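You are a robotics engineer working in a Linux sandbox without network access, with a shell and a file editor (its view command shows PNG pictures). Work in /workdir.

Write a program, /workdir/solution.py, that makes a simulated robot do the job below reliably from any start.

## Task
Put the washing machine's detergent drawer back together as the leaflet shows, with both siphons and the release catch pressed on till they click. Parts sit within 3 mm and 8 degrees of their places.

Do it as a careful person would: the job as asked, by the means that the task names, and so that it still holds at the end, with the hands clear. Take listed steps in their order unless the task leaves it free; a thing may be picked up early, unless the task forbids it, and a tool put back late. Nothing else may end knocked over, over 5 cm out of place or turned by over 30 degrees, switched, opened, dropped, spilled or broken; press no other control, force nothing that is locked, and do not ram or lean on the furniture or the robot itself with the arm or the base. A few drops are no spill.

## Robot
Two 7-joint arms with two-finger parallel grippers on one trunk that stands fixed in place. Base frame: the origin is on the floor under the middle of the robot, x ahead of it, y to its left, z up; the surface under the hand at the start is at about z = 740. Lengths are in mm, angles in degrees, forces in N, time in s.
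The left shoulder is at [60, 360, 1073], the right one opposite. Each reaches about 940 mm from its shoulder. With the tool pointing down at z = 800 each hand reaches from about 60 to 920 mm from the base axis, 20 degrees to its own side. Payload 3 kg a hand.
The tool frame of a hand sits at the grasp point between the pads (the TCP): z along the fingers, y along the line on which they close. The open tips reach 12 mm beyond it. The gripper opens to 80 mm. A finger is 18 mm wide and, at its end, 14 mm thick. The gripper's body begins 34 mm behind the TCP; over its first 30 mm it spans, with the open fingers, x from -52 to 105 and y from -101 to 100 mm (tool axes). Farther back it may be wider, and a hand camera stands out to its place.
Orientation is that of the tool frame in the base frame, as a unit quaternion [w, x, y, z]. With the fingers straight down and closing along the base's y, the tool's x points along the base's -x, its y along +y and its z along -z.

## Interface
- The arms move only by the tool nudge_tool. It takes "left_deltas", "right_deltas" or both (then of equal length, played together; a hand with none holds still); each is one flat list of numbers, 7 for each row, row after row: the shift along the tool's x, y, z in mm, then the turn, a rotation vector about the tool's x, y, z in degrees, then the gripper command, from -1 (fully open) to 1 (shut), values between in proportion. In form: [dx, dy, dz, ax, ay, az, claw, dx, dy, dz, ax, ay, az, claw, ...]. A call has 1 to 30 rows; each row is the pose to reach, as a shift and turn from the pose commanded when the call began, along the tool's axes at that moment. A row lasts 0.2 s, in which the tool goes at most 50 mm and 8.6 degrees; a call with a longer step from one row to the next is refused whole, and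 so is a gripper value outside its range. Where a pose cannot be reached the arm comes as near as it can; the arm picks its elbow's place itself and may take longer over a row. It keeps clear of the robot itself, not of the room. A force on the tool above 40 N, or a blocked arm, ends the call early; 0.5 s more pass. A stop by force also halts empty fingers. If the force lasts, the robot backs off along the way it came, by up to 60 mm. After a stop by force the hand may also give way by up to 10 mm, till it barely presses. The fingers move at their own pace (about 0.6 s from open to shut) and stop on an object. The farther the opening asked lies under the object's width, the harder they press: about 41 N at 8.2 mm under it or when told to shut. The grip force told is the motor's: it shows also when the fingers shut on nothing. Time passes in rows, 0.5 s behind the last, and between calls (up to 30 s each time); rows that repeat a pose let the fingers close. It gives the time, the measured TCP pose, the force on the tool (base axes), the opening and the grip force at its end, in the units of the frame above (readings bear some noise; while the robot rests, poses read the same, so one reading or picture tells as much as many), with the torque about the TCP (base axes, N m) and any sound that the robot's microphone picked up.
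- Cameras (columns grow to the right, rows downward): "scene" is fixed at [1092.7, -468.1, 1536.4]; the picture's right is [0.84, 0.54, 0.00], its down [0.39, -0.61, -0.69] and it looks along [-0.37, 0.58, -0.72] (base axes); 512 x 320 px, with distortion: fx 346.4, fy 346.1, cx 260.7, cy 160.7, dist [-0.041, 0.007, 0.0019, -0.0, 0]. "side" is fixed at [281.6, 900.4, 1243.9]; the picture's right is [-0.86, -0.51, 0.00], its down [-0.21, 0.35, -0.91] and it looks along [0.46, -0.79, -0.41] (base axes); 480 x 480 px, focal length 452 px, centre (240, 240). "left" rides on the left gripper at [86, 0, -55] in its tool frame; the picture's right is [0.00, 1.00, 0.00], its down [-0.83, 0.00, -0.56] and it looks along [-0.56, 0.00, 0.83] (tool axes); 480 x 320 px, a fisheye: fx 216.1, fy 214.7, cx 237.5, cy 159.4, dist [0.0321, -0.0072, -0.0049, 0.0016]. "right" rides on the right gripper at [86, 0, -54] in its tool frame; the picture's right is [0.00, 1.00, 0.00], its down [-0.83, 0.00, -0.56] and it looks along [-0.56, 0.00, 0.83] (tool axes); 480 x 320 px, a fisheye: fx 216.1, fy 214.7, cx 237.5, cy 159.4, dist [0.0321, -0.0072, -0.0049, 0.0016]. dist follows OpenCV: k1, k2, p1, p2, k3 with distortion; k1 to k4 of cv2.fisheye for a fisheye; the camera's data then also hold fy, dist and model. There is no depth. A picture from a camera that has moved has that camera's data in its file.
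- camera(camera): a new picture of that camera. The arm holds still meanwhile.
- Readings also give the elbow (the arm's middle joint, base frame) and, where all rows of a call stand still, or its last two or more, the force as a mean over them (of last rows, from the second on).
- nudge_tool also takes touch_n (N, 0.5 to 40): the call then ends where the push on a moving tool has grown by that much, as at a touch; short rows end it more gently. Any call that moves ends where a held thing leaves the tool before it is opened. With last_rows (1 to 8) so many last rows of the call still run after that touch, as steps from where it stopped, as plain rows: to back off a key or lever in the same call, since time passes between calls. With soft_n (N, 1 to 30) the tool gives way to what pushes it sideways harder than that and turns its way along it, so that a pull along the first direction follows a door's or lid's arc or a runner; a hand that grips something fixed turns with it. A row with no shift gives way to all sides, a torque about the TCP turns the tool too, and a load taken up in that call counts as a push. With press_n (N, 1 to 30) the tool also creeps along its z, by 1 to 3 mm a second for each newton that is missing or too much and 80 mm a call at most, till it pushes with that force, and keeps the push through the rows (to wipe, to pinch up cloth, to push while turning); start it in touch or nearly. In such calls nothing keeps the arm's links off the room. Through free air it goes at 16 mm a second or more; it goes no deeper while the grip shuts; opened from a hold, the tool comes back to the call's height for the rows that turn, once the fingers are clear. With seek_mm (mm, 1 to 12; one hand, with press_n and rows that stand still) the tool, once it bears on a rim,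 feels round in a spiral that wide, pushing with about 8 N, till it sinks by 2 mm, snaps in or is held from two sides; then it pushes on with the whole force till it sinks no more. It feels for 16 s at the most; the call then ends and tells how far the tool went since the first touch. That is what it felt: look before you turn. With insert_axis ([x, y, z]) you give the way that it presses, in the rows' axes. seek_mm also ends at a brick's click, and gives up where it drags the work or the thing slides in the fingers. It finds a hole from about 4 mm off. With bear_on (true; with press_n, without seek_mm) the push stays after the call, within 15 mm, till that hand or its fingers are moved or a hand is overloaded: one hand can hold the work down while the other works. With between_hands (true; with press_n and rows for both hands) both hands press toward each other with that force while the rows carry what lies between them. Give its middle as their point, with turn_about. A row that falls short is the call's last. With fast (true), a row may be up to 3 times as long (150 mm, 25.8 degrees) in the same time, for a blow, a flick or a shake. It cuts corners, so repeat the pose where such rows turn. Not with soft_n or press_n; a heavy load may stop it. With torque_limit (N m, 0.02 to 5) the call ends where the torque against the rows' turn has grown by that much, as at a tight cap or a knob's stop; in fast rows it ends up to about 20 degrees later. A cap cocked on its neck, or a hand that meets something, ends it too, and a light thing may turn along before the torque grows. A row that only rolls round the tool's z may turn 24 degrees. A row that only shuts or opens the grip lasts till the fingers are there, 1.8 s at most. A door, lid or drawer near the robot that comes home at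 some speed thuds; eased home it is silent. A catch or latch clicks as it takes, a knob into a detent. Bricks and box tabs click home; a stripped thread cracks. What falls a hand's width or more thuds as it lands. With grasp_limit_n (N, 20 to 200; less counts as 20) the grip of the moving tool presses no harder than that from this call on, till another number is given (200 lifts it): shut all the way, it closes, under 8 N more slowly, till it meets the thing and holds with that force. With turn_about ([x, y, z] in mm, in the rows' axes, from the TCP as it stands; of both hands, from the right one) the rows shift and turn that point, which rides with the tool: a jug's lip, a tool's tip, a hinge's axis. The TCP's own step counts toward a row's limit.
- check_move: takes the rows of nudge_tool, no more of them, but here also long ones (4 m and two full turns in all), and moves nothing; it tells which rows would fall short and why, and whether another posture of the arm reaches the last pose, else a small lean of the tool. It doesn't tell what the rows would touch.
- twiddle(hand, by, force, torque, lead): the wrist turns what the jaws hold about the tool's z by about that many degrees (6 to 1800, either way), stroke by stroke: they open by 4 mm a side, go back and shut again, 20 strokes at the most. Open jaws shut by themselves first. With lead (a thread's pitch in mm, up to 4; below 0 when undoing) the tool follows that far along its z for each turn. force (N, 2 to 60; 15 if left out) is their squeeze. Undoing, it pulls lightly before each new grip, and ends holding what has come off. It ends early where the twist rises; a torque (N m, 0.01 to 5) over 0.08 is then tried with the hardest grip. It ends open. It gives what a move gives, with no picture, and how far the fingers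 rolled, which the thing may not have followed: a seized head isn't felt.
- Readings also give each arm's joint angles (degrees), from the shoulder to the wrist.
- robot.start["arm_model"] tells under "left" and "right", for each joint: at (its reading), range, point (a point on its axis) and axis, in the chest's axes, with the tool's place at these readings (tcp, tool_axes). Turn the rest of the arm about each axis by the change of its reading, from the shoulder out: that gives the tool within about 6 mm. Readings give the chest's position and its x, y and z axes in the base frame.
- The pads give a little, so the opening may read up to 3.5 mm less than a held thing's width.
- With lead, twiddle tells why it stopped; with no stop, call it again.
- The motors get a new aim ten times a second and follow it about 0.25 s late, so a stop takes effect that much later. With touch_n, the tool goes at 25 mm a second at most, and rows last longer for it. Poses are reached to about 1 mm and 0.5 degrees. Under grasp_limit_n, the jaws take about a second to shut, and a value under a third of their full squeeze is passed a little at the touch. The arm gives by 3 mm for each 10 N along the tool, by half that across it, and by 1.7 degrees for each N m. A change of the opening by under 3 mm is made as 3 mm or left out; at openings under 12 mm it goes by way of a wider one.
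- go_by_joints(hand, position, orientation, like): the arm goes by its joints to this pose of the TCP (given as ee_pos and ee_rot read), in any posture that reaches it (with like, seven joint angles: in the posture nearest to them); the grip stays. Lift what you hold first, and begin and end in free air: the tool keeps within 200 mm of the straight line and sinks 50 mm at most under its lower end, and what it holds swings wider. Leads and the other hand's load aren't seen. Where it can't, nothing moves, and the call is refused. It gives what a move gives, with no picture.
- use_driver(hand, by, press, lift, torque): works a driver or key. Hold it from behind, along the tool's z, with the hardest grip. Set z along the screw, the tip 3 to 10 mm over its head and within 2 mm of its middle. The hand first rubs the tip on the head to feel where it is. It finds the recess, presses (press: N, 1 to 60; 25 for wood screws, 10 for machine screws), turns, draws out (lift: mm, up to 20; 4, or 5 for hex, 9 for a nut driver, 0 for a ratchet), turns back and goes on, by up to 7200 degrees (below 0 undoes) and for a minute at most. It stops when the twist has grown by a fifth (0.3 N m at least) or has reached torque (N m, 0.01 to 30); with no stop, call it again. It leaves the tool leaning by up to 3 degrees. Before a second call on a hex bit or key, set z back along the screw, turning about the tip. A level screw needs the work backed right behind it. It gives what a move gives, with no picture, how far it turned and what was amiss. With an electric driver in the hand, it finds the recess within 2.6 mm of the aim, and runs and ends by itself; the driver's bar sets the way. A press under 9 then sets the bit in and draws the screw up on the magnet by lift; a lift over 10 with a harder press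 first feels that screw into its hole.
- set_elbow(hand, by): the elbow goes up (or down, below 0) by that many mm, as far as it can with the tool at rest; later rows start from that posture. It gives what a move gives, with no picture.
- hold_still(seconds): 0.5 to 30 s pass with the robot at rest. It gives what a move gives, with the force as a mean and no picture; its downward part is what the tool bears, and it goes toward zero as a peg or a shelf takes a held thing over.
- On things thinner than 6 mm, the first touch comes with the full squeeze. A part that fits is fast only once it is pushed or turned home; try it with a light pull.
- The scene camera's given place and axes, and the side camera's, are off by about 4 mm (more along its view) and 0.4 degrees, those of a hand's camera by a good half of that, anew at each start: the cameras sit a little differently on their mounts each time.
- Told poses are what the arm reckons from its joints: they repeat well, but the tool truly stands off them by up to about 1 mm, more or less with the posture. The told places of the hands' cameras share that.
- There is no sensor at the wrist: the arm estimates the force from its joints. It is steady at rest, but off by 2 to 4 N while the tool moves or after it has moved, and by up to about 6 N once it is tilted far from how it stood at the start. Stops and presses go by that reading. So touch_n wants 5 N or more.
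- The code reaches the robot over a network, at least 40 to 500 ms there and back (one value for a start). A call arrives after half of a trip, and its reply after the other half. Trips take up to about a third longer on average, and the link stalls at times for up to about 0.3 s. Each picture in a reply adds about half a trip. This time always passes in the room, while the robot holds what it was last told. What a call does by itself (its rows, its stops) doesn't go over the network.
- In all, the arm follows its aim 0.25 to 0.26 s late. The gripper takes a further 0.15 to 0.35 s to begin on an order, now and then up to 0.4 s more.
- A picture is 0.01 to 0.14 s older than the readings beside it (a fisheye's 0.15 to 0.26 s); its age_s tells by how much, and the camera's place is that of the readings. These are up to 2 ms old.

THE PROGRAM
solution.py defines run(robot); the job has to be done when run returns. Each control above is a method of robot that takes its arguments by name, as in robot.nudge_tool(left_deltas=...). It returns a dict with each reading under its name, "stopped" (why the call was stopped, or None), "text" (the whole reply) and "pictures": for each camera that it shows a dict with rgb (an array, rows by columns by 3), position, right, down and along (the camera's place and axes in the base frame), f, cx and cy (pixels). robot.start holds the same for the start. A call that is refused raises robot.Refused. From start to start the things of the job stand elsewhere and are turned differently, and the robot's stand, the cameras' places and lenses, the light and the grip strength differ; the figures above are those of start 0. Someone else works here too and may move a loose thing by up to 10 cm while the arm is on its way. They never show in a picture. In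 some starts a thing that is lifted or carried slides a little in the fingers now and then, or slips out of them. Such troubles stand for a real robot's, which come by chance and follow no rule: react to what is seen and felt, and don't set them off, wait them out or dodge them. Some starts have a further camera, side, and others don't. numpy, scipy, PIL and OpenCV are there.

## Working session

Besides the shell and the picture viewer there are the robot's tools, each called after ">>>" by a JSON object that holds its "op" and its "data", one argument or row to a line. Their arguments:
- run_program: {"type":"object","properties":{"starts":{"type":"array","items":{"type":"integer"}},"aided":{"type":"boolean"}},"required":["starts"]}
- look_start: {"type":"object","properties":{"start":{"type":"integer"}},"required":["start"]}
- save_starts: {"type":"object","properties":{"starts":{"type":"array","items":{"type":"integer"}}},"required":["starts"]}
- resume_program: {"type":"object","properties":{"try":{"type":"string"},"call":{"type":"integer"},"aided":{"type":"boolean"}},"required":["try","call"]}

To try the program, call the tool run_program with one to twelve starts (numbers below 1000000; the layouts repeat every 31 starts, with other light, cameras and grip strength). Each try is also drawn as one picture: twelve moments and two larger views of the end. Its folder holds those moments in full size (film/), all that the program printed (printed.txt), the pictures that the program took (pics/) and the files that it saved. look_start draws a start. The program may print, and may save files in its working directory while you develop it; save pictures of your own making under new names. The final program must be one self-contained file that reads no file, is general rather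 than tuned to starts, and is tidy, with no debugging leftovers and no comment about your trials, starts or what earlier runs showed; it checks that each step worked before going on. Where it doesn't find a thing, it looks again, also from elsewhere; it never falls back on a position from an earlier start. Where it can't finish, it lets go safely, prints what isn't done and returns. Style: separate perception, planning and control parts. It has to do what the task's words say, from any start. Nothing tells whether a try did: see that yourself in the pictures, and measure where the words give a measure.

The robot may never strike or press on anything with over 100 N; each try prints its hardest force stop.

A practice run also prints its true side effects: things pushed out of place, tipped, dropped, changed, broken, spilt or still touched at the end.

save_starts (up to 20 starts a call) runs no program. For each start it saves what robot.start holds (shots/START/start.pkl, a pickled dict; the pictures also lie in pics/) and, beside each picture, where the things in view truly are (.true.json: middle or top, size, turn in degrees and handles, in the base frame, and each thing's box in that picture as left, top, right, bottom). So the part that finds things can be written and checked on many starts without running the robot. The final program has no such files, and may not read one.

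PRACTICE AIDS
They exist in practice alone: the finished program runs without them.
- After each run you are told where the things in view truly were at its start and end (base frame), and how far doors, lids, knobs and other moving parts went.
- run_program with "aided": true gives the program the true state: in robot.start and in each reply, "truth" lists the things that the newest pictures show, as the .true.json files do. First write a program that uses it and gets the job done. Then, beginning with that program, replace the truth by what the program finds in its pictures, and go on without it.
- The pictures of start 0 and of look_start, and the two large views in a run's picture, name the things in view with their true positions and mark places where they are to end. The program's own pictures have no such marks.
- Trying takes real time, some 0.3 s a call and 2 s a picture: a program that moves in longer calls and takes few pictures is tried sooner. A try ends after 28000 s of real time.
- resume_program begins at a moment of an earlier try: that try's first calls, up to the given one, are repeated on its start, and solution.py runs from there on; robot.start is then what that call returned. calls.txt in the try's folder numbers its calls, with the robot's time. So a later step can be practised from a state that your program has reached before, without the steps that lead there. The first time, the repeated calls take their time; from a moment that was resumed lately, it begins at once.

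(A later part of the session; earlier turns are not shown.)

```bash
cd /workdir && cat src/00_geometry.py src/10_things.py
```

```text
"""Puts a washing machine's detergent drawer together, in the order of its leaflet.

Lengths are in mm, angles in degrees and forces in N; a pose is a 4 x 4 matrix.
The file has five parts: geometry, the things of the job, perception, planning and control.
"""
import itertools
from dataclasses import dataclass

import cv2
import numpy as np
from scipy.spatial.transform import Rotation

cv2.setNumThreads(1)

# ======================================================================================
# Geometry
# ======================================================================================

X, Y, Z = np.eye(3)


def unit(v):
    v = np.asarray(v, float)
    return v / (np.linalg.norm(v, axis=-1, keepdims=True) + 1e-12)


def frame(rotation=np.eye(3), position=(0, 0, 0)):
    pose = np.eye(4)
    pose[:3, :3], pose[:3, 3] = rotation, position
    return pose


def shift(*offset):
    return frame(position=np.ravel(offset))


def turn(axis, angle=1.0):
    return frame(cv2.Rodrigues(np.radians(angle) * np.asarray(axis, float))[0])


def twist(delta):
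    """The pose for a shift and a rotation vector."""
    return shift(delta[:3]) @ turn(delta[3:])


def untwist(pose):
    return np.r_[pose[:3, 3], Rotation.from_matrix(pose[:3, :3]).as_rotvec(degrees=True)]


def inverse(pose):
    return frame(pose[:3, :3].T, -pose[:3, :3].T @ pose[:3, 3])


def apply(pose, points):
    return np.asarray(points, float) @ pose[:3, :3].T + pose[:3, 3]


def apart(a, b):
    """The distance and the angle between two poses."""
    delta = untwist(inverse(a) @ b)
    return np.linalg.norm(delta[:3]), np.linalg.norm(delta[3:])


def between(a, b, share):
    return a @ twist(share * untwist(inverse(a) @ b))


def raised(pose, height):
    return shift(0, 0, height) @ pose


def heading(vector):
    return np.degrees(np.arctan2(vector[1], vector[0]))


def wrap(angle):
    return (angle + 180) % 360 - 180


class Shape:
    """A rigid union of boxes (x0, x1, y0, y1, z0, z1, fillet) and upright cylinders
    (x, y, radius, z0, z1, bore at the bottom, bore at the top, fillet at the top)."""

    def __init__(self, boxes=(), cylinders=(), marks=(), spacing=None):
        self.boxes = np.array([(*b, 0)[:7] for b in boxes], float).reshape(-1, 7)
        self.cylinders = np.array([(*c, 0, 0, 0)[:8] for c in cylinders], float).reshape(-1, 8)
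        x, y, r, z0, z1 = self.cylinders.T[:5]
        self.low = np.vstack([self.boxes[:, 0:6:2], np.c_[x - r, y - r, z0]])
        self.high = np.vstack([self.boxes[:, 1:6:2], np.c_[x + r, y + r, z1]])
        self.middle = (self.low.min(0) + self.high.max(0)) / 2
        self.size = self.high.max(0) - self.low.min(0)
        self.radius = np.linalg.norm(self.size) / 2
        self.hulls = [np.array(list(itertools.product(*zip(b[0:6:2], b[1:6:2])))) for b in self.boxes]
        self.hulls += [np.vstack([(x, y, z) + r * circle(16) for z in (z0, z1)])
                       for x, y, r, z0, z1 in self.cylinders[:, :5]]
        self.corners = np.vstack(self.hulls)
        if spacing:
            self._sample_edges(spacing, marks)

    def _sample_edges(self, spacing, marks):
        """Points on the convex edges: centre of the fillet, tangent, both faces' normals, fillet, owner."""
        rows = []

        def add(points, tangent, first, second, fillet, owner):
            points = np.atleast_2d(points)
            vectors = [np.broadcast_to(v, points.shape) for v in (tangent, first, second)]
            rows.append(np.c_[points, *vectors, np.tile([fillet, owner], (len(points), 1))])

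        def spread(start, end):
            count = max(1, round((end - start) / spacing))
            return start + (end - start) * (np.arange(count)[:, None] + 0.5) / count

        axes = np.eye(3)
        for owner, box in enumerate(self.boxes):
            low, high = box[0:6:2] + box[6], box[1:6:2] - box[6]
            for i, s, t in itertools.product(range(3), (-1, 1), (-1, 1)):
                j, k = (i + 1) % 3, (i + 2) % 3
                foot = axes[j] * (high if s > 0 else low)[j] + axes[k] * (high if t > 0 else low)[k]
                add(foot + axes[i] * spread(low[i], high[i]), axes[i], s * axes[j], t * axes[k], box[6], owner)
        for owner, (x, y, r, z0, z1, below, above, fillet) in enumerate(self.cylinders, len(self.boxes)):
            rims = (r, z0, 1, -Z, 0), (r - fillet, z1 - fillet, 1, Z, fillet), (below, z0, 0, -Z, 0), (above, z1, 0, Z, 0)
            for radius, z, outer, face, rounding in rims:
                if radius:
                    out = circle(max(12, round(2 * np.pi * radius / spacing)))
                    add((x, y, z) + radius * out, np.cross(Z, out), face, out if outer else face, rounding, owner)
            for sign in (-1, 1):
                add((x, y, 0) + Z * spread(z0, z1 - fillet), sign * Z, 0, 0, r, owner)
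        edges = np.vstack(rows)
        first, second = edges[:, 6:9], edges[:, 9:12]
        corner = edges[:, :3] + edges[:, 12:13] * (first + second)
        covered = sum(self._contains(corner + k * (first - second), edges[:, 13]) for k in (-0.3, 0.3))
        rows = [edges[(covered == 0) | ~first.any(1)]]
        for start, end, normal in marks:
            way = np.subtract(end, start)
            add(start + unit(way) * spread(0, np.linalg.norm(way)), unit(way), normal, normal, 0, -1)
        self.edges = np.vstack(rows)

    def _contains(self, points, owners):
        inside = ((points[:, None] > self.low) & (points[:, None] < self.high)).all(2)
        radial = np.linalg.norm(points[:, None, :2] - self.cylinders[:, :2], axis=2)
        inside[:, len(self.boxes):] &= radial < self.cylinders[:, 2]
        return (inside & (owners[:, None] != np.arange(inside.shape[1]))).any(1)

    def hides(self, points, eye, margin, owners=None):
        """Which points the shape, grown by margin, hides from the eye."""
        way = eye - points + 1e-9
        along = (((self.middle - points) * way).sum(1) / (way ** 2).sum(1)).clip(0, 1)
        near = np.linalg.norm(points + along[:, None] * way - self.middle, axis=1) < self.radius + 2 * abs(margin)
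        points, way = points[near], way[near, None]
        a, b = (self.low - margin - points[:, None]) / way, (self.high + margin - points[:, None]) / way
        enter, leave = np.minimum(a, b).max(2), np.maximum(a, b).min(2)
        n = len(self.boxes)
        offset, flat = points[:, None, :2] - self.cylinders[:, :2], way[..., :2]
        speed = (flat ** 2).sum(2)
        nearest = -(offset * flat).sum(2) / speed
        half = nearest ** 2 - ((offset ** 2).sum(2) - (self.cylinders[:, 2] + margin) ** 2) / speed
        half = np.sqrt(np.maximum(half, 0))
        enter[:, n:], leave[:, n:] = np.maximum(enter[:, n:], nearest - half), np.minimum(leave[:, n:], nearest + half)
        hit = (enter < leave) & (leave > 0) & (leave < 1)
        if owners is not None:
            hit &= owners[near, None] != np.arange(hit.shape[1])
        near[near] = hit.any(1)
        return near

    def outline(self, eye):
        """The edge points seen from the eye, with their tangents, the directions across them
        (outward at a contour), whether they lie on a contour, and their rows in self.edges."""
        core, tangent, first, second = np.split(self.edges[:, :12], 4, axis=1)
        sight = unit(eye - core)
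        facing = np.c_[(first * sight).sum(1), (second * sight).sum(1)] > 0
        across = np.cross(tangent, sight)
        seen = (facing.any(1) | ~first.any(1)) & (np.linalg.norm(across, axis=1) > 0.3)
        across = unit(across) * np.where((across * (first + second)).sum(1, keepdims=True) < 0, -1, 1)
        contour = ~facing.all(1)
        points = core + self.edges[:, 12:13] * np.where(contour[:, None], across, unit(first + second))
        index = np.flatnonzero(seen)
        index = index[~self.hides(points[index], eye, -0.2, self.edges[index, 13])]
        return points[index], tangent[index], across[index], contour[index], index

    def blocks(self, poses):
        """The bounding boxes of the primitives at one or many poses."""
        return Blocks.at(poses, (self.low + self.high) / 2, (self.high - self.low) / 2)


@dataclass
class Blocks:
    """Oriented boxes: centres (..., n, 3), axes (..., n, 3, 3) and half sizes (n, 3)."""
    centres: np.ndarray
    axes: np.ndarray
    halves: np.ndarray

    @staticmethod
    def at(poses, centres, halves):
        rotations = np.repeat(poses[..., None, :3, :3], len(halves), axis=-3)
        return Blocks(np.einsum("...nij,...nj->...ni", rotations, centres) + poses[..., None, :3, 3], rotations, halves)

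    @staticmethod
    def join(many):
        return Blocks(np.concatenate([b.centres for b in many], -2), np.concatenate([b.axes for b in many], -3),
                      np.concatenate([b.halves for b in many]))

    def __getitem__(self, placings):
        return Blocks(self.centres[placings], self.axes[placings], self.halves)

    def lowest(self):
        return self.centres[..., 2] - (np.abs(self.axes[..., 2, :]) * self.halves).sum(-1)

    def gaps(self, fixed, most=40.0):
        """For each box of each of many placings, a lower bound of its distance to the fixed boxes."""
        offsets = fixed.centres - self.centres[:, :, None]
        reach = np.linalg.norm(self.halves, axis=1)[:, None] + np.linalg.norm(fixed.halves, axis=1) + most
        p, i, j = np.nonzero((offsets ** 2).sum(-1) < reach ** 2)
        a, b = self.axes[p, i].transpose(0, 2, 1), fixed.axes[j].transpose(0, 2, 1)
        crossed = np.cross(a[:, :, None], b[:, None]).reshape(-1, 9, 3)
        directions = unit(np.concatenate([a, b, crossed], 1))
        gap = np.abs(directions @ offsets[p, i, j][:, :, None])[..., 0]
        for axes, halves in ((self.axes[p, i], self.halves[i]), (fixed.axes[j], fixed.halves[j])):
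            gap -= (np.abs(directions @ axes) * halves[:, None]).sum(2)
        result = np.full(self.centres.shape[:2], float(most))
        np.minimum.at(result, (p, i), gap.max(1))
        return result


def unhidden(points, eye, solids, margin):
    """Which points none of the solids (shape, pose, ...) hides from the eye."""
    seen = np.ones(len(points), bool)
    for shape, pose, *_ in solids:
        back = inverse(pose)
        seen[seen] = ~shape.hides(apply(back, points[seen]), apply(back, eye), margin)
    return seen


def circle(count):
    angles = np.arange(count) * 2 * np.pi / count
    return np.c_[np.cos(angles), np.sin(angles), np.zeros(count)]


# ======================================================================================
# The things of the job
# ======================================================================================

HANDS = ("left", "right")
WIDEST = 80.0
TABLE = 740.0
DOWN = turn(Y, 180)
HALF_TURN = turn(Z, 180)


def opposite(hand):
    return HANDS[1 - HANDS.index(hand)]


def mirrored(x0, x1, y0, y1, *rest):
    """A box and its mirror image across y = 0."""
    return [(x0, x1, y0, y1, *rest), (x0, x1, -y1, -y0, *rest)]


def guide(x, y):
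    """The four ribs that guide a plate across the channel with its middle at y."""
    return [(x + dx - 1.9, x + dx + 1.9, y + dy - 2.5, y + dy + 2.5, 3, 38.5) for dx in (-4.7, 4.7) for dy in (-20.5, 20.5)]


SHELL = Shape(
    [(-120, 120, -75, 75, 0, 3), (-120, -117, -75, 75, 3, 40), *mirrored(-117, 120, 72, 75, 3, 40),
     *mirrored(-117, 120, 23, 26, 3, 40), (-30, -27, -23, 23, 3, 40), (60, 63, -23, 23, 3, 40),
     (-46, -43, 26, 72, 3, 40), (117, 120, -72, 72, 3, 10), *guide(0, -49), *guide(85, 49),
     (85, 103, -4, 4, 3, 40), (-126, -120, -30, 30, 0, 40), (-132, -126, -38, 38, 0, 40)],
    [(-73.5, 0, 5, 3, 28), (16.5, 0, 5, 3, 28), (-73.5, 0, 15, 3, 4), (16.5, 0, 15, 3, 4)], spacing=4)
SIPHON = Shape(cylinders=[(0, 0, 9.5, 0, 29, 5.5, 0, 2)], spacing=1.5)
COVER = Shape([(-88.5, 88.5, -26, 26, 7, 9), *mirrored(-86, -2.7, 20, 22, 0, 7), *mirrored(2.7, 86, 20, 22, 0, 7)],
              [(x, 0, 15.5, 9, 20, 0, 11.5) for x in (-45, 45)], spacing=3)
CATCH = Shape([(-19, 19, -13, 13, 14, 22, 2), (-13, 13, -8, 8, 0, 14)], spacing=1.5)
PLATE = Shape([(-2, 2, -22.5, 22.5, 0, 43), (-6, 6, -16, 16, 43, 57, 1.5)], spacing=2)
BASKET = Shape([(-34.5, 34.5, -22, 22, 0, 2), *mirrored(-34.5, 34.5, 19.5, 22, 2, 34),
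                (-34.5, -32, -19.5, 19.5, 2, 34), (32, 34.5, -19.5, 19.5, 2, 34), (-1.5, 1.5, -19.5, 19.5, 2, 39),
                (-6, 6, -16, 16, 39, 55, 1.5)], spacing=2)
PANEL = Shape([(-16, 0, -85, 85, 0, 66, 3), (0, 13, -45, 45, 40, 44), *mirrored(0, 13, 39, 45, 0, 40),
               *mirrored(8, 13, 32, 39, 0, 40)],
              marks=[((-16.5, -35, z), (-16.5, 35, z), -X) for z in (10, 31)], spacing=3)
BLOCK = Shape([(-60, 60, -30, 30, 0, 6), *[(x - 4, x + 4, -30, 30, 6, 20) for x in (-42, -28, 28, 42)]], spacing=3)
SLOT_FLOOR = 6.0
DRAWER = Shape([(-150, 120, -85, 85, 0, 66)])
WALL = Shape([(-500, 1500, -50, 50, 0, 2000)])
DISC = Shape(cylinders=[(0, 0, 15, 0, 0.3)])
LEAFLET_FOOT = Shape([(0, 280, -212, 212, 0, 1)])
LEAFLET_FACE = Shape([(-0.5, 0.5, -210, 210, 0, 297)], spacing=6)
LEAFLET_BOARD = Shape([(-3, 30, -215, 215, 0, 302)])
LEAFLET_LEAN = turn(Y, 30)

# The edges of a fully open finger and of the gripper's body that the hand's own camera shows, in the tool's frame.
FINGER_EDGES = np.array([((7.8, 49.7, -3.6), (7.8, 49.7, 9.4)), ((7.8, 54.9, -3.6), (7.8, 54.9, 9.4)),
                         ((7.8, 42, 10.1), (7.8, 54, 10.1)), ((7.8, 56.9, -6.15), (7.8, 66, -19.65)),
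                         ((7.8, 49.25, -6.65), (7.8, 57.8, -19.65)), ((7.8, 67.2, -22.6), (7.8, 67.2, -30.6)),
                         ((5.8, 48.7, -5.05), (-9.2, 48.7, -5.05)), ((19.8, 1, -36), (19.8, 60, -36))])
OPEN_FINGERS = Shape([(0, 1, 0, 1, -100, -99)], spacing=1.5,
                     marks=[(*ends, unit(X - Z)) for side in (1, -1) for ends in FINGER_EDGES * (1, side, 1)])
FINGER_BOXES = 6
PLAY = 5.5


def gripper(opening, travel=0.0):
    """The hand in its tool frame, fingers first; each finger is thickened by the travel that it may make outward."""
    inner, outer = opening / 2, opening / 2 + travel
    return Shape([*mirrored(-9, 9, inner, outer + 14, -5, 12), *mirrored(-10, 10, inner + 8, outer + 20, -14, -5),
                  *mirrored(-11, 11, inner + 11, outer + 26, -34, -14), (-21, 21, -103, 103, -100, -34),
                  (-52, -21, -17, 17, -84, -43), (73, 97, -15, 15, -80, -48), (97, 106, -15, 15, -83, -58),
                  (21, 73, -5, 5, -97, -65), (-68, 46, -78, 46, -155, -100), (-48, 48, -48, 48, -250, -155)])


def hand_blocks(tools, widths):
    """The room that the hand takes at each tool pose while it closes on a thing of that width, or lets it go."""
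    shape = gripper(2, PLAY - 1)
    centres = (shape.low + shape.high) / 2
    outward = Y * np.sign(centres[:, 1:2]) * (np.arange(len(centres)) < FINGER_BOXES)[:, None]
    return Blocks.at(tools, centres + outward * np.reshape(widths, (-1, 1, 1)) / 2, (shape.high - shape.low) / 2)


@dataclass
class Grasps:
    """Tool poses in a thing's frame, with the width between the pads and a cost for each."""
    tools: np.ndarray
    widths: np.ndarray
    costs: np.ndarray

    @staticmethod
    def around(shape, pinches):
        """All ways to lay the pads on the pinches (point, closing axis, width, cost) that keep the hand off the shape."""
        rows = []
        for point, axis, width, cost in pinches:
            forward = X if axis is Z else -Z
            for sign, angle, depth in itertools.product((1, -1), range(0, 360, 10), (3.5, 6, 8.2, 9.6)):
                axes = np.column_stack([np.cross(sign * axis, forward), sign * axis, forward])
                tool = frame(axes, point) @ turn(Y, angle) @ shift(0, 0, -depth)
                rows.append((tool, width, cost + 0.04 * (depth - 3.5) ** 2))
        tools, widths, costs = map(np.array, zip(*rows))
        free = hand_blocks(tools, widths).gaps(shape.blocks(np.eye(4)), 2).min(1) > 0.6
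        return Grasps(tools[free], widths[free], costs[free])


class Thing:
    """Something on the table.

    downs are the directions in its own frame that may point down while it rests, and it looks the same
    after a turn by 360 / fold about its z. A part also has pinches, a seat in the shell's frame,
    and the height over that seat at which it enters its guides. Not every part stands safely on its own.
    Where there is a reversal, it leads to a pose that looks much alike; facing is the evidence against that pose."""

    def __init__(self, name, shape, tint, downs=(-Z,), fold=1, pinches=(), seat=None, entry=0.0, clicks=False, stands=True,
                 reversal=None):
        self.name, self.shape, self.tint, self.fold = name, shape, tint, fold
        self.entry, self.clicks, self.stands, self.reversal = entry, clicks, stands, reversal
        self.seat = seat and shift(seat)
        self.twins = [turn(Z, 360 * k / fold) for k in range(fold)]
        self.rests = [self._resting(unit(down)) for down in downs]
        self.grasps = Grasps.around(shape, pinches) if pinches else None
        self.pose, self.facing = None, 0.0

    def _resting(self, down):
        """Its pose on a level plane, with its middle over the origin."""
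        axis = unit(np.cross(down, -Z)) if abs(down[2]) < 0.999 else Y
        pose = turn(axis, np.degrees(np.arccos(-down[2])))
        middle = apply(pose, self.shape.middle)
        return shift(-middle[0], -middle[1], -apply(pose, self.shape.corners)[:, 2].min()) @ pose

    @property
    def middle(self):
        return apply(self.pose, self.shape.middle)


def siphon(colour, x):
    pinches = [((0, 0, z), Y, 19, cost) for z, cost in ((5.5, 2), (14.5, 0.2), (19, 0), (23.5, 0.4))]
    pinches.append(((0, 0, 14.5), Z, 29, 3))
    return Thing(f"{colour} siphon", SIPHON, colour, (X, -Z, Z), 8, pinches, (x, 0, 4), 24, clicks=True,
                 reversal=shift(0, 0, 29) @ turn(Y, 180))


def plate(name, tint, seat):
    pinches = [((0, 0, 50), X, 12, 0), ((0, 0, 50), Y, 32, 2), ((-3.8, 0, 55), Y, 32, 2.5), ((0, 0, 28.5), Z, 57, 6)]
    pinches += [((-1.5, 0, z), Y, 45, 4) for z in (21, 36)]
    pinches += [((0, y, z), X, 4, 4) for y in (-17, 0, 17) for z in (6, 30)]
    return Thing(name, PLATE, tint, (-Z, (1, 0, -0.093)), 2, pinches, seat, 36.3, stands=False)


def catalogue():
    """The shell, the parts in the leaflet's order, the plates' block and the leaflet."""
    walls = [((x, y, 33), Y, 3, 1 + abs(x) / 60) for x in (-95, -58, 40) for y in (-24.5, 24.5)]
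    walls += [((x, y, 33), Y, 3, 8) for x in (-22, 30) for y in (-73.5, 73.5)]
    shell = Thing("shell", SHELL, "pale", pinches=[((-28.5, 0, 33), X, 3, 0), ((61.5, 0, 33), X, 3, 1.5), *walls])
    cups = [((45, 0, 16), axis, 31, 0) for axis in circle(8)[:4]]
    cover = Thing("cover", COVER, "sky", (-Z, Z), 2, [*cups, *(((x, 0, 8), Y, 52, 3 + x / 30) for x in (0, 40, 75))],
                  (-28.5, 0, 33.8), 6.2)
    catch = Thing("release catch", CATCH, "warm", (-Z, Z, (0, 1, -0.3), (1, 0, -0.35)), 2,
                  [((0, 0, 19.4), Y, 26, 0), ((0, 0, 20), X, 38, 1), ((0, 0, 16.5), Y, 26, 1), ((0, 0, 16.5), X, 38, 2),
                   ((0, 0, 4), Y, 16, 2), ((0, 0, 4), X, 26, 2), ((0, 0, 11), Z, 22, 3)], (94, 0, 28), 12, clicks=True)
    basket = Thing("basket", BASKET, "warm", (-Z, X, Y, (21, 0, 28.5)), 2,
                   [((0, 0, 47), X, 12, 0), ((0, 0, 47), Y, 32, 1), ((0, 0, 22), Y, 44, 3), ((25, 0, 17), Y, 44, 4),
                    ((0, 0, 17), X, 69, 5), ((0, 0, 27.5), Z, 55, 5), ((33.25, 0, 28), X, 2.5, 4),
                    ((17, 20.75, 28), Y, 2.5, 4), ((17, -20.75, 28), Y, 2.5, 4)], (-81.5, 49, 3.7), 36.3)
    faces = [((-8, y, 55), X, 16, abs(y) / 20) for y in (-60, -30, 0, 30, 60)]
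    ribs = [((10, y, z), Y, 13, 4) for y in (-38.5, 38.5) for z in (14, 28)]
    edges = [((-8, y, 33), Z, 66, 4 + abs(y) / 20) for y in (-60, 0, 60)]
    panel = Thing("front panel", PANEL, "pale", (-Z, -X, X), 1, [*faces, *ribs, *edges], (-133.7, 0, 1), 39)
    parts = [siphon("blue", -73.5), siphon("green", 16.5), cover, catch, plate("sieve", "pale", (85, 49, 3.7)),
             plate("gate", "purple", (0, -49, 3.7)), basket, panel]
    return shell, parts, Thing("block", BLOCK, "wood", fold=2), Thing("leaflet", LEAFLET_FOOT, "pale")
```

```bash
cd /workdir && cat src/60_job.py src/50_rig.py
```

```text
def alike(thing, pose, distance, angle):
    """Whether a thing is within that distance and angle of a pose."""
    return np.all(np.less(apart(pose @ shift(thing.shape.middle), thing.pose @ shift(thing.shape.middle)), (distance, angle)))


class Job:
    """Finds the things, brings the shell within reach of both hands and fits the parts one after the other."""
    HOVER = 45.0
    ATTEMPTS = 14
    SURVEY = ((700, 380, 65), (730, 230, 0), (690, 80, -65), (480, 100, 0))

    def __init__(self, robot):
        self.rig, self.scene = Rig(robot), Scene()
        self.planner = Planner(self.rig, self.scene)
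        self.hold, self.last_seen = None, {}

    # Moving

    def move(self, hand, legs, speed, **options):
        """Follows legs of poses through what should be free air."""
        self.heed(hand, self.rig.follow(hand, legs, speed, **options))

    def heed(self, hand, stop):
        self.check_hold()
        if stop and "out of reach" not in stop:
            self.planner.shunned[hand].append(self.rig.tool(hand))
            raise Setback(f"the {hand} hand was stopped: {stop}")

    def reach(self, hand, goal):
        """Takes the first clear route to the goal that the robot accepts. Returns whether there was one."""
        hold = self.hold if self.hold and self.hold.hand == hand else None
        speed = 220 if hold is None else 80 if hold.thing is self.scene.shell else 160
        for path, joints in self.planner.routes(hand, goal, hold):
            if joints is None:
                self.move(hand, [path[:1], path[1:], [goal]], speed)
                return True
            self.move(hand, [path[:1]], speed)
            stop = self.rig.swing(hand, path[-1], joints)
            if stop != "refused":
                self.heed(hand, stop)
                self.move(hand, [[goal]], speed)
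                return True
        return False

    def travel(self, hand, goal):
        if max(apart(self.rig.tool(hand), goal)) > 2 and not self.reach(hand, goal):
            self.planner.shunned[hand].append(goal)
            raise Setback(f"there is no clear way for the {hand} hand")

    def park(self, hand):
        self.rig.asked[hand] = WIDEST
        self.travel(hand, Planner.PARKING[hand])

    def check_hold(self):
        """Notes where the held thing is now, or that the fingers have lost it."""
        if self.hold:
            hold = self.hold
            self.scene.put(hold.thing, self.rig.tool(hold.hand) @ hold.grasp)
            if self.rig.opening(hold.hand) < hold.width / 2:
                self.hold = None
                self.lose(hold.thing)
                raise Setback(f"the {hold.thing.name} slipped out of the fingers")

    def release(self):
        hold, self.hold = self.hold, None
        self.rig.grip(hold.hand, hold.width + 2 * PLAY - 2)
        self.move(hold.hand, [[raised(self.rig.aims[hold.hand], self.HOVER)]], 80)

    # Looking

    def survey(self):
        """Pictures of the whole table from the hands that are free."""
        views, free = [], [hand for hand in HANDS if not (self.hold and self.hold.hand == hand)]
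        for hand in reversed(free):
            self.park(hand)
        for hand in free:
            side = 1 if hand == "left" else -1
            views.append(self.rig.look(hand))
            for x, y, yaw in self.SURVEY:
                self.travel(hand, shift(x, side * y, 1010) @ turn(Z, -side * yaw) @ DOWN)
                views.append(self.rig.look(hand))
            self.park(hand)
        return views

    def peek(self, hand, points, distances, elevations, solids, dislike):
        """Takes the hand's camera to the best viewpoint for the points; dislike adds a cost for each eye."""
        tools, eyes, costs = self.planner.viewpoints(hand, points, distances, elevations, solids)
        costs = costs + dislike(eyes)
        self.rig.asked[hand] = WIDEST
        if not any(self.reach(hand, tools[k]) for k in lowest(costs, 5)):
            raise Setback(f"the {hand} camera finds no viewpoint")

    def free_hand(self, place):
        if self.hold:
            return opposite(self.hold.hand)
        hand = min(HANDS, key=lambda hand: np.linalg.norm(place - self.rig.arms[hand].shoulder))
        self.park(opposite(hand))
        return hand

    def loose(self, *without):
        """The things that are neither seated nor held."""
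        return [t for t in self.scene.things if t not in (*without, *self.scene.seated, self.hold and self.hold.thing)]

    def lose(self, thing):
        self.last_seen[thing] = thing.middle
        self.scene.put(thing, None)

    def find(self, thing):
        """Looks for a lost thing: from two sides where it was last, then all over the table."""
        if thing in self.last_seen:
            place, views = np.r_[self.last_seen.pop(thing)[:2], TABLE + 20], []
            hand = self.free_hand(place)
            for _ in range(2):
                self.peek(hand, place + 60 * circle(6), (280, 340), (56, 70), self.scene.solids(),
                          lambda eyes: sum(-np.linalg.norm(eyes - view.eye, axis=1).clip(0, 250) / 50 for view in views))
                views.append(self.rig.look(hand))
            for other in self.loose(thing):
                near = other.pose is not None and np.linalg.norm(other.middle - place) < other.shape.radius + 80
                if near and not any(self.scene.track(other, view) for view in views):
                    self.lose(other)
            if self.scene.locate(thing, views, place, 160):
                return
        views = self.survey()
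        for other in self.loose():
            self.scene.locate(other, views)
        if thing.pose is None:
            raise Setback(f"the {thing.name} is not to be seen")

    def confirm(self, thing, view):
        """Makes sure that a thing lies as believed, give or take a little."""
        before = thing.pose
        if not self.scene.track(thing, view):
            self.lose(thing)
            raise Setback(f"the {thing.name} is not where it was")
        if not alike(thing, before, 8, 12):
            raise Setback(f"the {thing.name} lies otherwise than it seemed")

    def inspect(self, part):
        """Looks closely at a part till it is clear which way round it lies."""
        hand, eyes_before = self.free_hand(part.middle), []
        while part.facing < 0.7 and len(eyes_before) < 3:
            axis = part.pose[:3, 2]
            self.peek(hand, part.middle + part.shape.radius * circle(4) / 2, (170, 210, 270), (30, 42, 56, 70), self.scene.solids(part),
                      lambda eyes: -5 * np.abs(unit(eyes - part.middle) @ axis)
                      + sum(4 * np.exp(-np.linalg.norm(eyes - eye, axis=1) / 100) for eye in eyes_before))
            view = self.rig.look(hand)
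            eyes_before.append(view.eye)
            if not self.scene.track(part, view):
                self.lose(part)
                raise Setback(f"the {part.name} is not where it was")

    # Handling

    def pick(self, thing):
        rig = self.rig
        choice = self.planner.choose_grasp(thing)
        if choice is None:
            return self.pick(self.planner.blocker(thing))
        hold, thing.pose, skew = choice
        hand, tool = hold.hand, inverse(hold.grasp) @ skew
        self.park(opposite(hand))
        rig.asked[hand] = self.planner.opening(hold, thing.pose @ tool, skew)
        self.travel(hand, raised(thing.pose @ tool, self.HOVER))
        for last_time in (False, True):
            self.confirm(thing, rig.look(hand))
            self.move(hand, [[raised(thing.pose @ tool, self.HOVER - 10)]], 60)
            self.move(hand, [[thing.pose @ tool]], 25, touch_n=12)
            before = thing.pose
            if last_time or (self.scene.track(thing, rig.look(hand)) and alike(thing, before, 4, 8)):
                break
            self.move(hand, [[raised(rig.aims[hand], self.HOVER)]], 60)
            if not alike(thing, before, 30, 30):
                raise Setback(f"the {thing.name} lies otherwise than it seemed")
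        rig.settle(hand, thing.pose @ tool, np.zeros(3), 0.7)
        if not self.take(hold, skew):
            self.lose(thing)
            raise Setback(f"the fingers missed the {thing.name}")

    def take(self, hold, skew=np.eye(4)):
        """Shuts the fingers on a thing. Returns whether they hold it as planned; if not, they open again."""
        rig, before = self.rig, self.rig.asked[hold.hand]
        rig.grip(hold.hand, 0)
        if not max(hold.width - 3.8, hold.width / 2) < rig.opening(hold.hand) < hold.width + 2.5:
            rig.grip(hold.hand, before)
            return False
        between_pads = inverse(hold.grasp)[:3, 3]
        hold.grasp = frame(skew[:3, :3]) @ inverse(rig.tool(hold.hand)) @ hold.thing.pose
        hold.grasp[1, 3] -= apply(hold.grasp, between_pads)[1]
        self.hold = hold
        return True

    def hand_over(self, pose, taker):
        rig, giver, part = self.rig, self.hold, taker.thing
        tool, back = inverse(taker.grasp), shift(0, 0, -70)
        self.park(taker.hand)
        self.travel(giver.hand, pose @ inverse(giver.grasp))
        self.scene.gauge(giver, rig.tool(giver.hand), [rig.look(giver.hand)])
        if not alike(part, pose, 12, 12):
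            raise Setback(f"the {part.name} has slid in the fingers")
        rig.asked[taker.hand] = taker.width + 2 * PLAY
        self.travel(taker.hand, part.pose @ tool @ back)
        self.move(taker.hand, [[part.pose @ tool @ shift(0, 0, -25)]], 60)
        try:
            self.move(taker.hand, [[part.pose @ tool]], 25, touch_n=12)
            rig.settle(taker.hand, part.pose @ tool, np.zeros(3), 0.7)
            if self.take(taker):
                rig.grip(giver.hand, giver.width + 2 * PLAY - 2)
        finally:
            idle = giver.hand if self.hold is taker else taker.hand
            rig.follow(idle, [[rig.aims[idle] @ back], [rig.aims[idle] @ back @ back]], 60)
        self.check_hold()

    def put_down(self, pose):
        rig, hold = self.rig, self.hold
        hand, thing, height = hold.hand, hold.thing, 5 if hold.thing is self.scene.shell else 18
        self.travel(hand, raised(pose, height) @ inverse(hold.grasp))
        self.scene.gauge(hold, rig.tool(hand), [rig.look(hand)])
        self.move(hand, [[raised(pose, 4) @ inverse(hold.grasp)]], 25)
        stop = rig.lift(hand, -6, 10)
        for _ in range(6):
            if stop or self.lag(hand) > 2.5:
                break
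            stop = rig.lift(hand, -2.5, 12)
        self.relax(hand)
        self.check_hold()
        self.release()
        self.scene.put(thing, pose)
        self.confirm(thing, rig.look(hand))

    def lag(self, hand):
        """How far the tool is held up above its aim."""
        return self.rig.tool(hand)[2, 3] - self.rig.aims[hand][2, 3]

    def relax(self, hand):
        if self.lag(hand) > 1:
            self.rig.lift(hand, self.lag(hand) - 0.5, 20)

    def line_up(self, seat, height):
        """Measures the held part and the shell from both hands, then sets the part at a height over its seat."""
        rig, hold, scene = self.rig, self.hold, self.scene
        if not scene.gauge(hold, rig.tool(hold.hand), [rig.look(hold.hand), rig.look(opposite(hold.hand))]):
            self.move(hold.hand, [[raised(rig.tool(hold.hand), 80)]], 80)
            self.lose(scene.shell)
            raise Setback(f"the shell and the {hold.thing.name} don't show clearly")
        goal = scene.shell.pose @ shift(0, 0, height) @ seat @ inverse(hold.grasp)
        self.move(hold.hand, [[raised(goal, max(0, rig.tool(hold.hand)[2, 3] - goal[2, 3]))], [goal]], 20)
        return goal

    def enter(self, seat):
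        """Gets the held part's lower end into its guides."""
        rig, hold = self.rig, self.hold
        self.line_up(seat, hold.thing.entry + 6)
        for width in (2, 3, 3):
            goal = self.line_up(seat, hold.thing.entry + 2.5)
            rig.settle(hold.hand, goal, hold.grasp[:3, 3])
            free = self.lag(hold.hand)
            rig.lift(hold.hand, -8, 7)
            self.check_hold()
            if self.lag(hold.hand) - free < 2:
                return
            self.relax(hold.hand)
            sunk = rig.seek(hold.hand, width)
            self.check_hold()
            if sunk > 3:
                return
            rig.lift(hold.hand, 7, 20)
        raise Setback(f"the {hold.thing.name} does not enter its guides")

    def push_home(self, seat):
        """Slides the entered part down, and presses till it clicks or stops."""
        rig, hold = self.rig, self.hold
        hand, clicks = hold.hand, rig.clicks

        def height():
            return (inverse(self.scene.shell.pose @ seat) @ rig.tool(hand) @ hold.grasp)[2, 3]
        stop = rig.lift(hand, -height() - 1, 18)
        while not stop and rig.clicks == clicks and self.lag(hand) < (15 if hold.thing.clicks else 3 if height() < 1.5 else 9):
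            stop = rig.lift(hand, -2.5, 12)
        self.relax(hand)
        self.check_hold()
        LAST.append(height())
        return rig.clicks > clicks if hold.thing.clicks else height() < 2.5

    def insert(self, pose):
        rig, hold, scene = self.rig, self.hold, self.scene
        part, hand, seat = hold.thing, hold.hand, inverse(scene.shell.pose) @ pose
        self.park(opposite(hand))
        self.travel(hand, raised(pose, part.entry + 18) @ inverse(hold.grasp))
        points = apply(part.pose, part.shape.edges[:: len(part.shape.edges) // 40, :3])
        own = unit((rig.tool(hand) @ rig.cameras[hand].told)[:3, 3] - part.middle)
        self.peek(opposite(hand), points - 15 * Z, (190, 230, 280, 340), (28, 40, 52), scene.solids(part),
                  lambda eyes: 5 * (unit((eyes - part.middle)[:, :2]) @ unit(own[:2])) ** 2)
        try:
            self.enter(seat)
        except Setback:
            if self.hold:
                rig.lift(hand, 20, 20)
            raise
        felt = self.push_home(seat)
        self.release()
        misfit = scene.misfit(part, seat, [rig.look(hand), rig.look(opposite(hand))])
        seen = misfit and misfit[0] < (4 if felt else 2) and misfit[1] < 6
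        if felt if part.clicks else seen:
            scene.seated[part] = seat
            scene.put(scene.shell, scene.shell.pose)
        elif misfit is None:
            self.lose(part)

    # The job

    def advance(self, thing):
        """Takes the next step with a thing: finds it, picks it up, or takes it to its next place."""
        for other in self.scene.things:
            if other.pose is None and other not in self.scene.seated and (other in (self.scene.shell, thing) or other in self.last_seen):
                self.find(other)
        if not self.hold:
            if thing.reversal is not None and thing.facing < 0.7:
                self.inspect(thing)
            self.pick(thing)
        way = self.planner.choose_way(self.hold)
        if way.taker:
            self.hand_over(way.pose, way.taker)
        elif way.home:
            self.insert(way.pose)
        else:
            self.put_down(way.pose)

    def persist(self, thing, done):
        for _ in range(self.ATTEMPTS):
            if done():
                break
            try:
                self.advance(thing)
            except Setback as setback:
                print(f"Setback: {setback}.")
        return done()

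    def run(self):
        scene = self.scene
        scene.chart(self.survey())
        self.persist(scene.shell, lambda: scene.shell.pose is not None and not self.hold and not self.planner.worth_moving_shell())
        for part in scene.parts:
            if not self.persist(part, lambda: part in scene.seated):
                break
        if self.hold:
            self.release()
        for hand in HANDS:
            self.park(hand)
        missing = [part.name for part in scene.parts if part not in scene.seated]
        print(f"Not fitted: {', '.join(missing)}." if missing else "The drawer is put together.")


def run(robot):
    Job(robot).run()
# ======================================================================================
# Control
# ======================================================================================

class Rig:
    """The arms, the grippers and the hand cameras."""

    def __init__(self, robot):
        self.robot, self.reading = robot, robot.start
        chest = frame(np.transpose(robot.start["chest axes"]), robot.start["chest position"])
        self.arms = {hand: Arm(robot.start["arm_model"][hand], chest) for hand in HANDS}
        self.cameras = {hand: Camera(inverse(self.tool(hand)) @ told_pose(robot.start["pictures"][hand])) for hand in HANDS}
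        self.aims = {hand: self.tool(hand) for hand in HANDS}
        self.asked = {hand: WIDEST for hand in HANDS}
        self.clicks = 0

    def tool(self, hand):
        w, x, y, z = self.reading[f"{hand}_ee_rot"]
        return frame(Rotation.from_quat([x, y, z, w]).as_matrix(), self.reading[f"{hand}_ee_pos"])

    def joints(self, hand):
        return np.array(self.reading[f"{hand}_joint angles"])

    def opening(self, hand):
        return self.reading[f"{hand}_opening"]

    def force(self, hand):
        return np.array(self.reading[f"{hand}_contact_force"])

    def limbs(self, hand):
        """The hand and the links of one arm, as solids."""
        return [(gripper(self.opening(hand)), self.tool(hand)), *self.arms[hand].solids(self.joints(hand))]

    def _note(self, reply):
        self.reading = reply
        self.clicks += any(sound in str(reply.get("heard")) for sound in ("snap", "click"))
        return reply["stopped"]

    def play(self, hand, poses, **options):
        """Aims at the poses one after the other, one a row. Returns why it was stopped, if it was."""
        poses, claw = list(poses), 1 - 2 * self.asked[hand] / WIDEST
        while poses:
            back = inverse(self.aims[hand])
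            rows = list(itertools.takewhile(lambda row: np.linalg.norm(row[3:]) < 160, (untwist(back @ p) for p in poses[:30])))
            deltas = [float(value) for row in rows for value in (*row, claw)]
            stop = self._note(self.robot.nudge_tool(**{f"{hand}_deltas": deltas}, **options))
            self.aims[hand], poses = self.tool(hand) if stop else poses[len(rows) - 1], poses[len(rows):]
            if stop:
                return stop
        return None

    def follow(self, hand, legs, speed, **options):
        """Moves through free air at speed (mm/s), coming to rest at the end of each leg of poses."""
        astray = np.any(np.greater(apart(self.aims[hand], self.tool(hand)), (2.5, 1.2)))
        self.aims[hand] = between(self.aims[hand], self.tool(hand), 1 if astray else 0.4)
        rows = [self.aims[hand]]
        for leg in legs:
            path = [rows[-1], *leg]
            steps = np.array([untwist(inverse(a) @ b) for a, b in zip(path, path[1:])])
            lengths = np.maximum(np.linalg.norm(steps[:, :3], axis=1) / (0.2 * speed),
                                 np.linalg.norm(steps[:, 3:], axis=1) / min(7.5, 0.08 * speed))
            marks = np.r_[0, np.cumsum(lengths + 1e-6)]
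            pace = np.r_[0.3, 0.7, np.ones(max(int(marks[-1]) - 1, 0)), 0.7, 0.3] if marks[-1] > 0.5 else np.ones(1)
            places = np.interp(np.cumsum(pace) / pace.sum() * marks[-1], marks, np.arange(len(path)))
            index = np.minimum(places.astype(int), len(steps) - 1)
            rows += [path[i] @ twist(steps[i] * (place - i)) for i, place in zip(index, places)]
        return self.play(hand, rows[1:], **options)

    def lift(self, hand, height, speed, **options):
        """Raises the aim by height, or lowers it; this also works while the tool bears on something."""
        count = int(np.ceil(abs(height) / (0.2 * speed) + 1e-6))
        return self.play(hand, [raised(self.aims[hand], height * k / count) for k in range(1, count + 1)], **options)

    def settle(self, hand, goal, tip, tolerance=0.25):
        """Corrects the aim till the point tip, in the tool's frame, is where the pose goal has it."""
        for _ in range(6):
            error = untwist(inverse(self.tool(hand) @ shift(tip)) @ goal @ shift(tip))
            if np.linalg.norm((goal[:3, :3] @ error[:3])[:2]) < tolerance and np.linalg.norm(error[3:]) < 2 * tolerance:
                break
            self.play(hand, [self.aims[hand] @ shift(tip) @ twist(0.7 * np.clip(error, -4, 4)) @ shift(-tip)] * 2)

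    def seek(self, hand, width):
        """Feels around under a light downward push till the held thing sinks. Returns how far it sank."""
        before = self.tool(hand)
        self.play(hand, [self.aims[hand]] * 3, press_n=8, seek_mm=width, insert_axis=(-Z @ before[:3, :3]).tolist())
        self.aims[hand] = self.tool(hand)
        return before[2, 3] - self.tool(hand)[2, 3]

    def swing(self, hand, goal, joints):
        """Goes to the goal by the joints, ending in that posture. Returns why it was stopped or refused, if it was."""
        x, y, z, w = Rotation.from_matrix(goal[:3, :3]).as_quat().tolist()
        try:
            stop = self._note(self.robot.go_by_joints(hand=hand, position=goal[:3, 3].tolist(), orientation=[w, x, y, z],
                                                      like=joints.tolist()))
        except self.robot.Refused as refusal:
            LAST.append(refusal)
            return "refused"
        self.aims[hand] = self.tool(hand) if stop else goal
        return stop

    def grip(self, hand, opening):
        self.asked[hand] = float(np.clip(opening, 0, WIDEST))
        self.play(hand, [self.aims[hand]] * 3)

    def rest(self, seconds=0.5):
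        self._note(self.robot.hold_still(seconds=seconds))

    def look(self, hand):
        picture = self.robot.camera(camera=hand)["pictures"][hand]
        return View(picture, self.cameras[hand], self.limbs(hand)[:1] + self.limbs(opposite(hand)))
```

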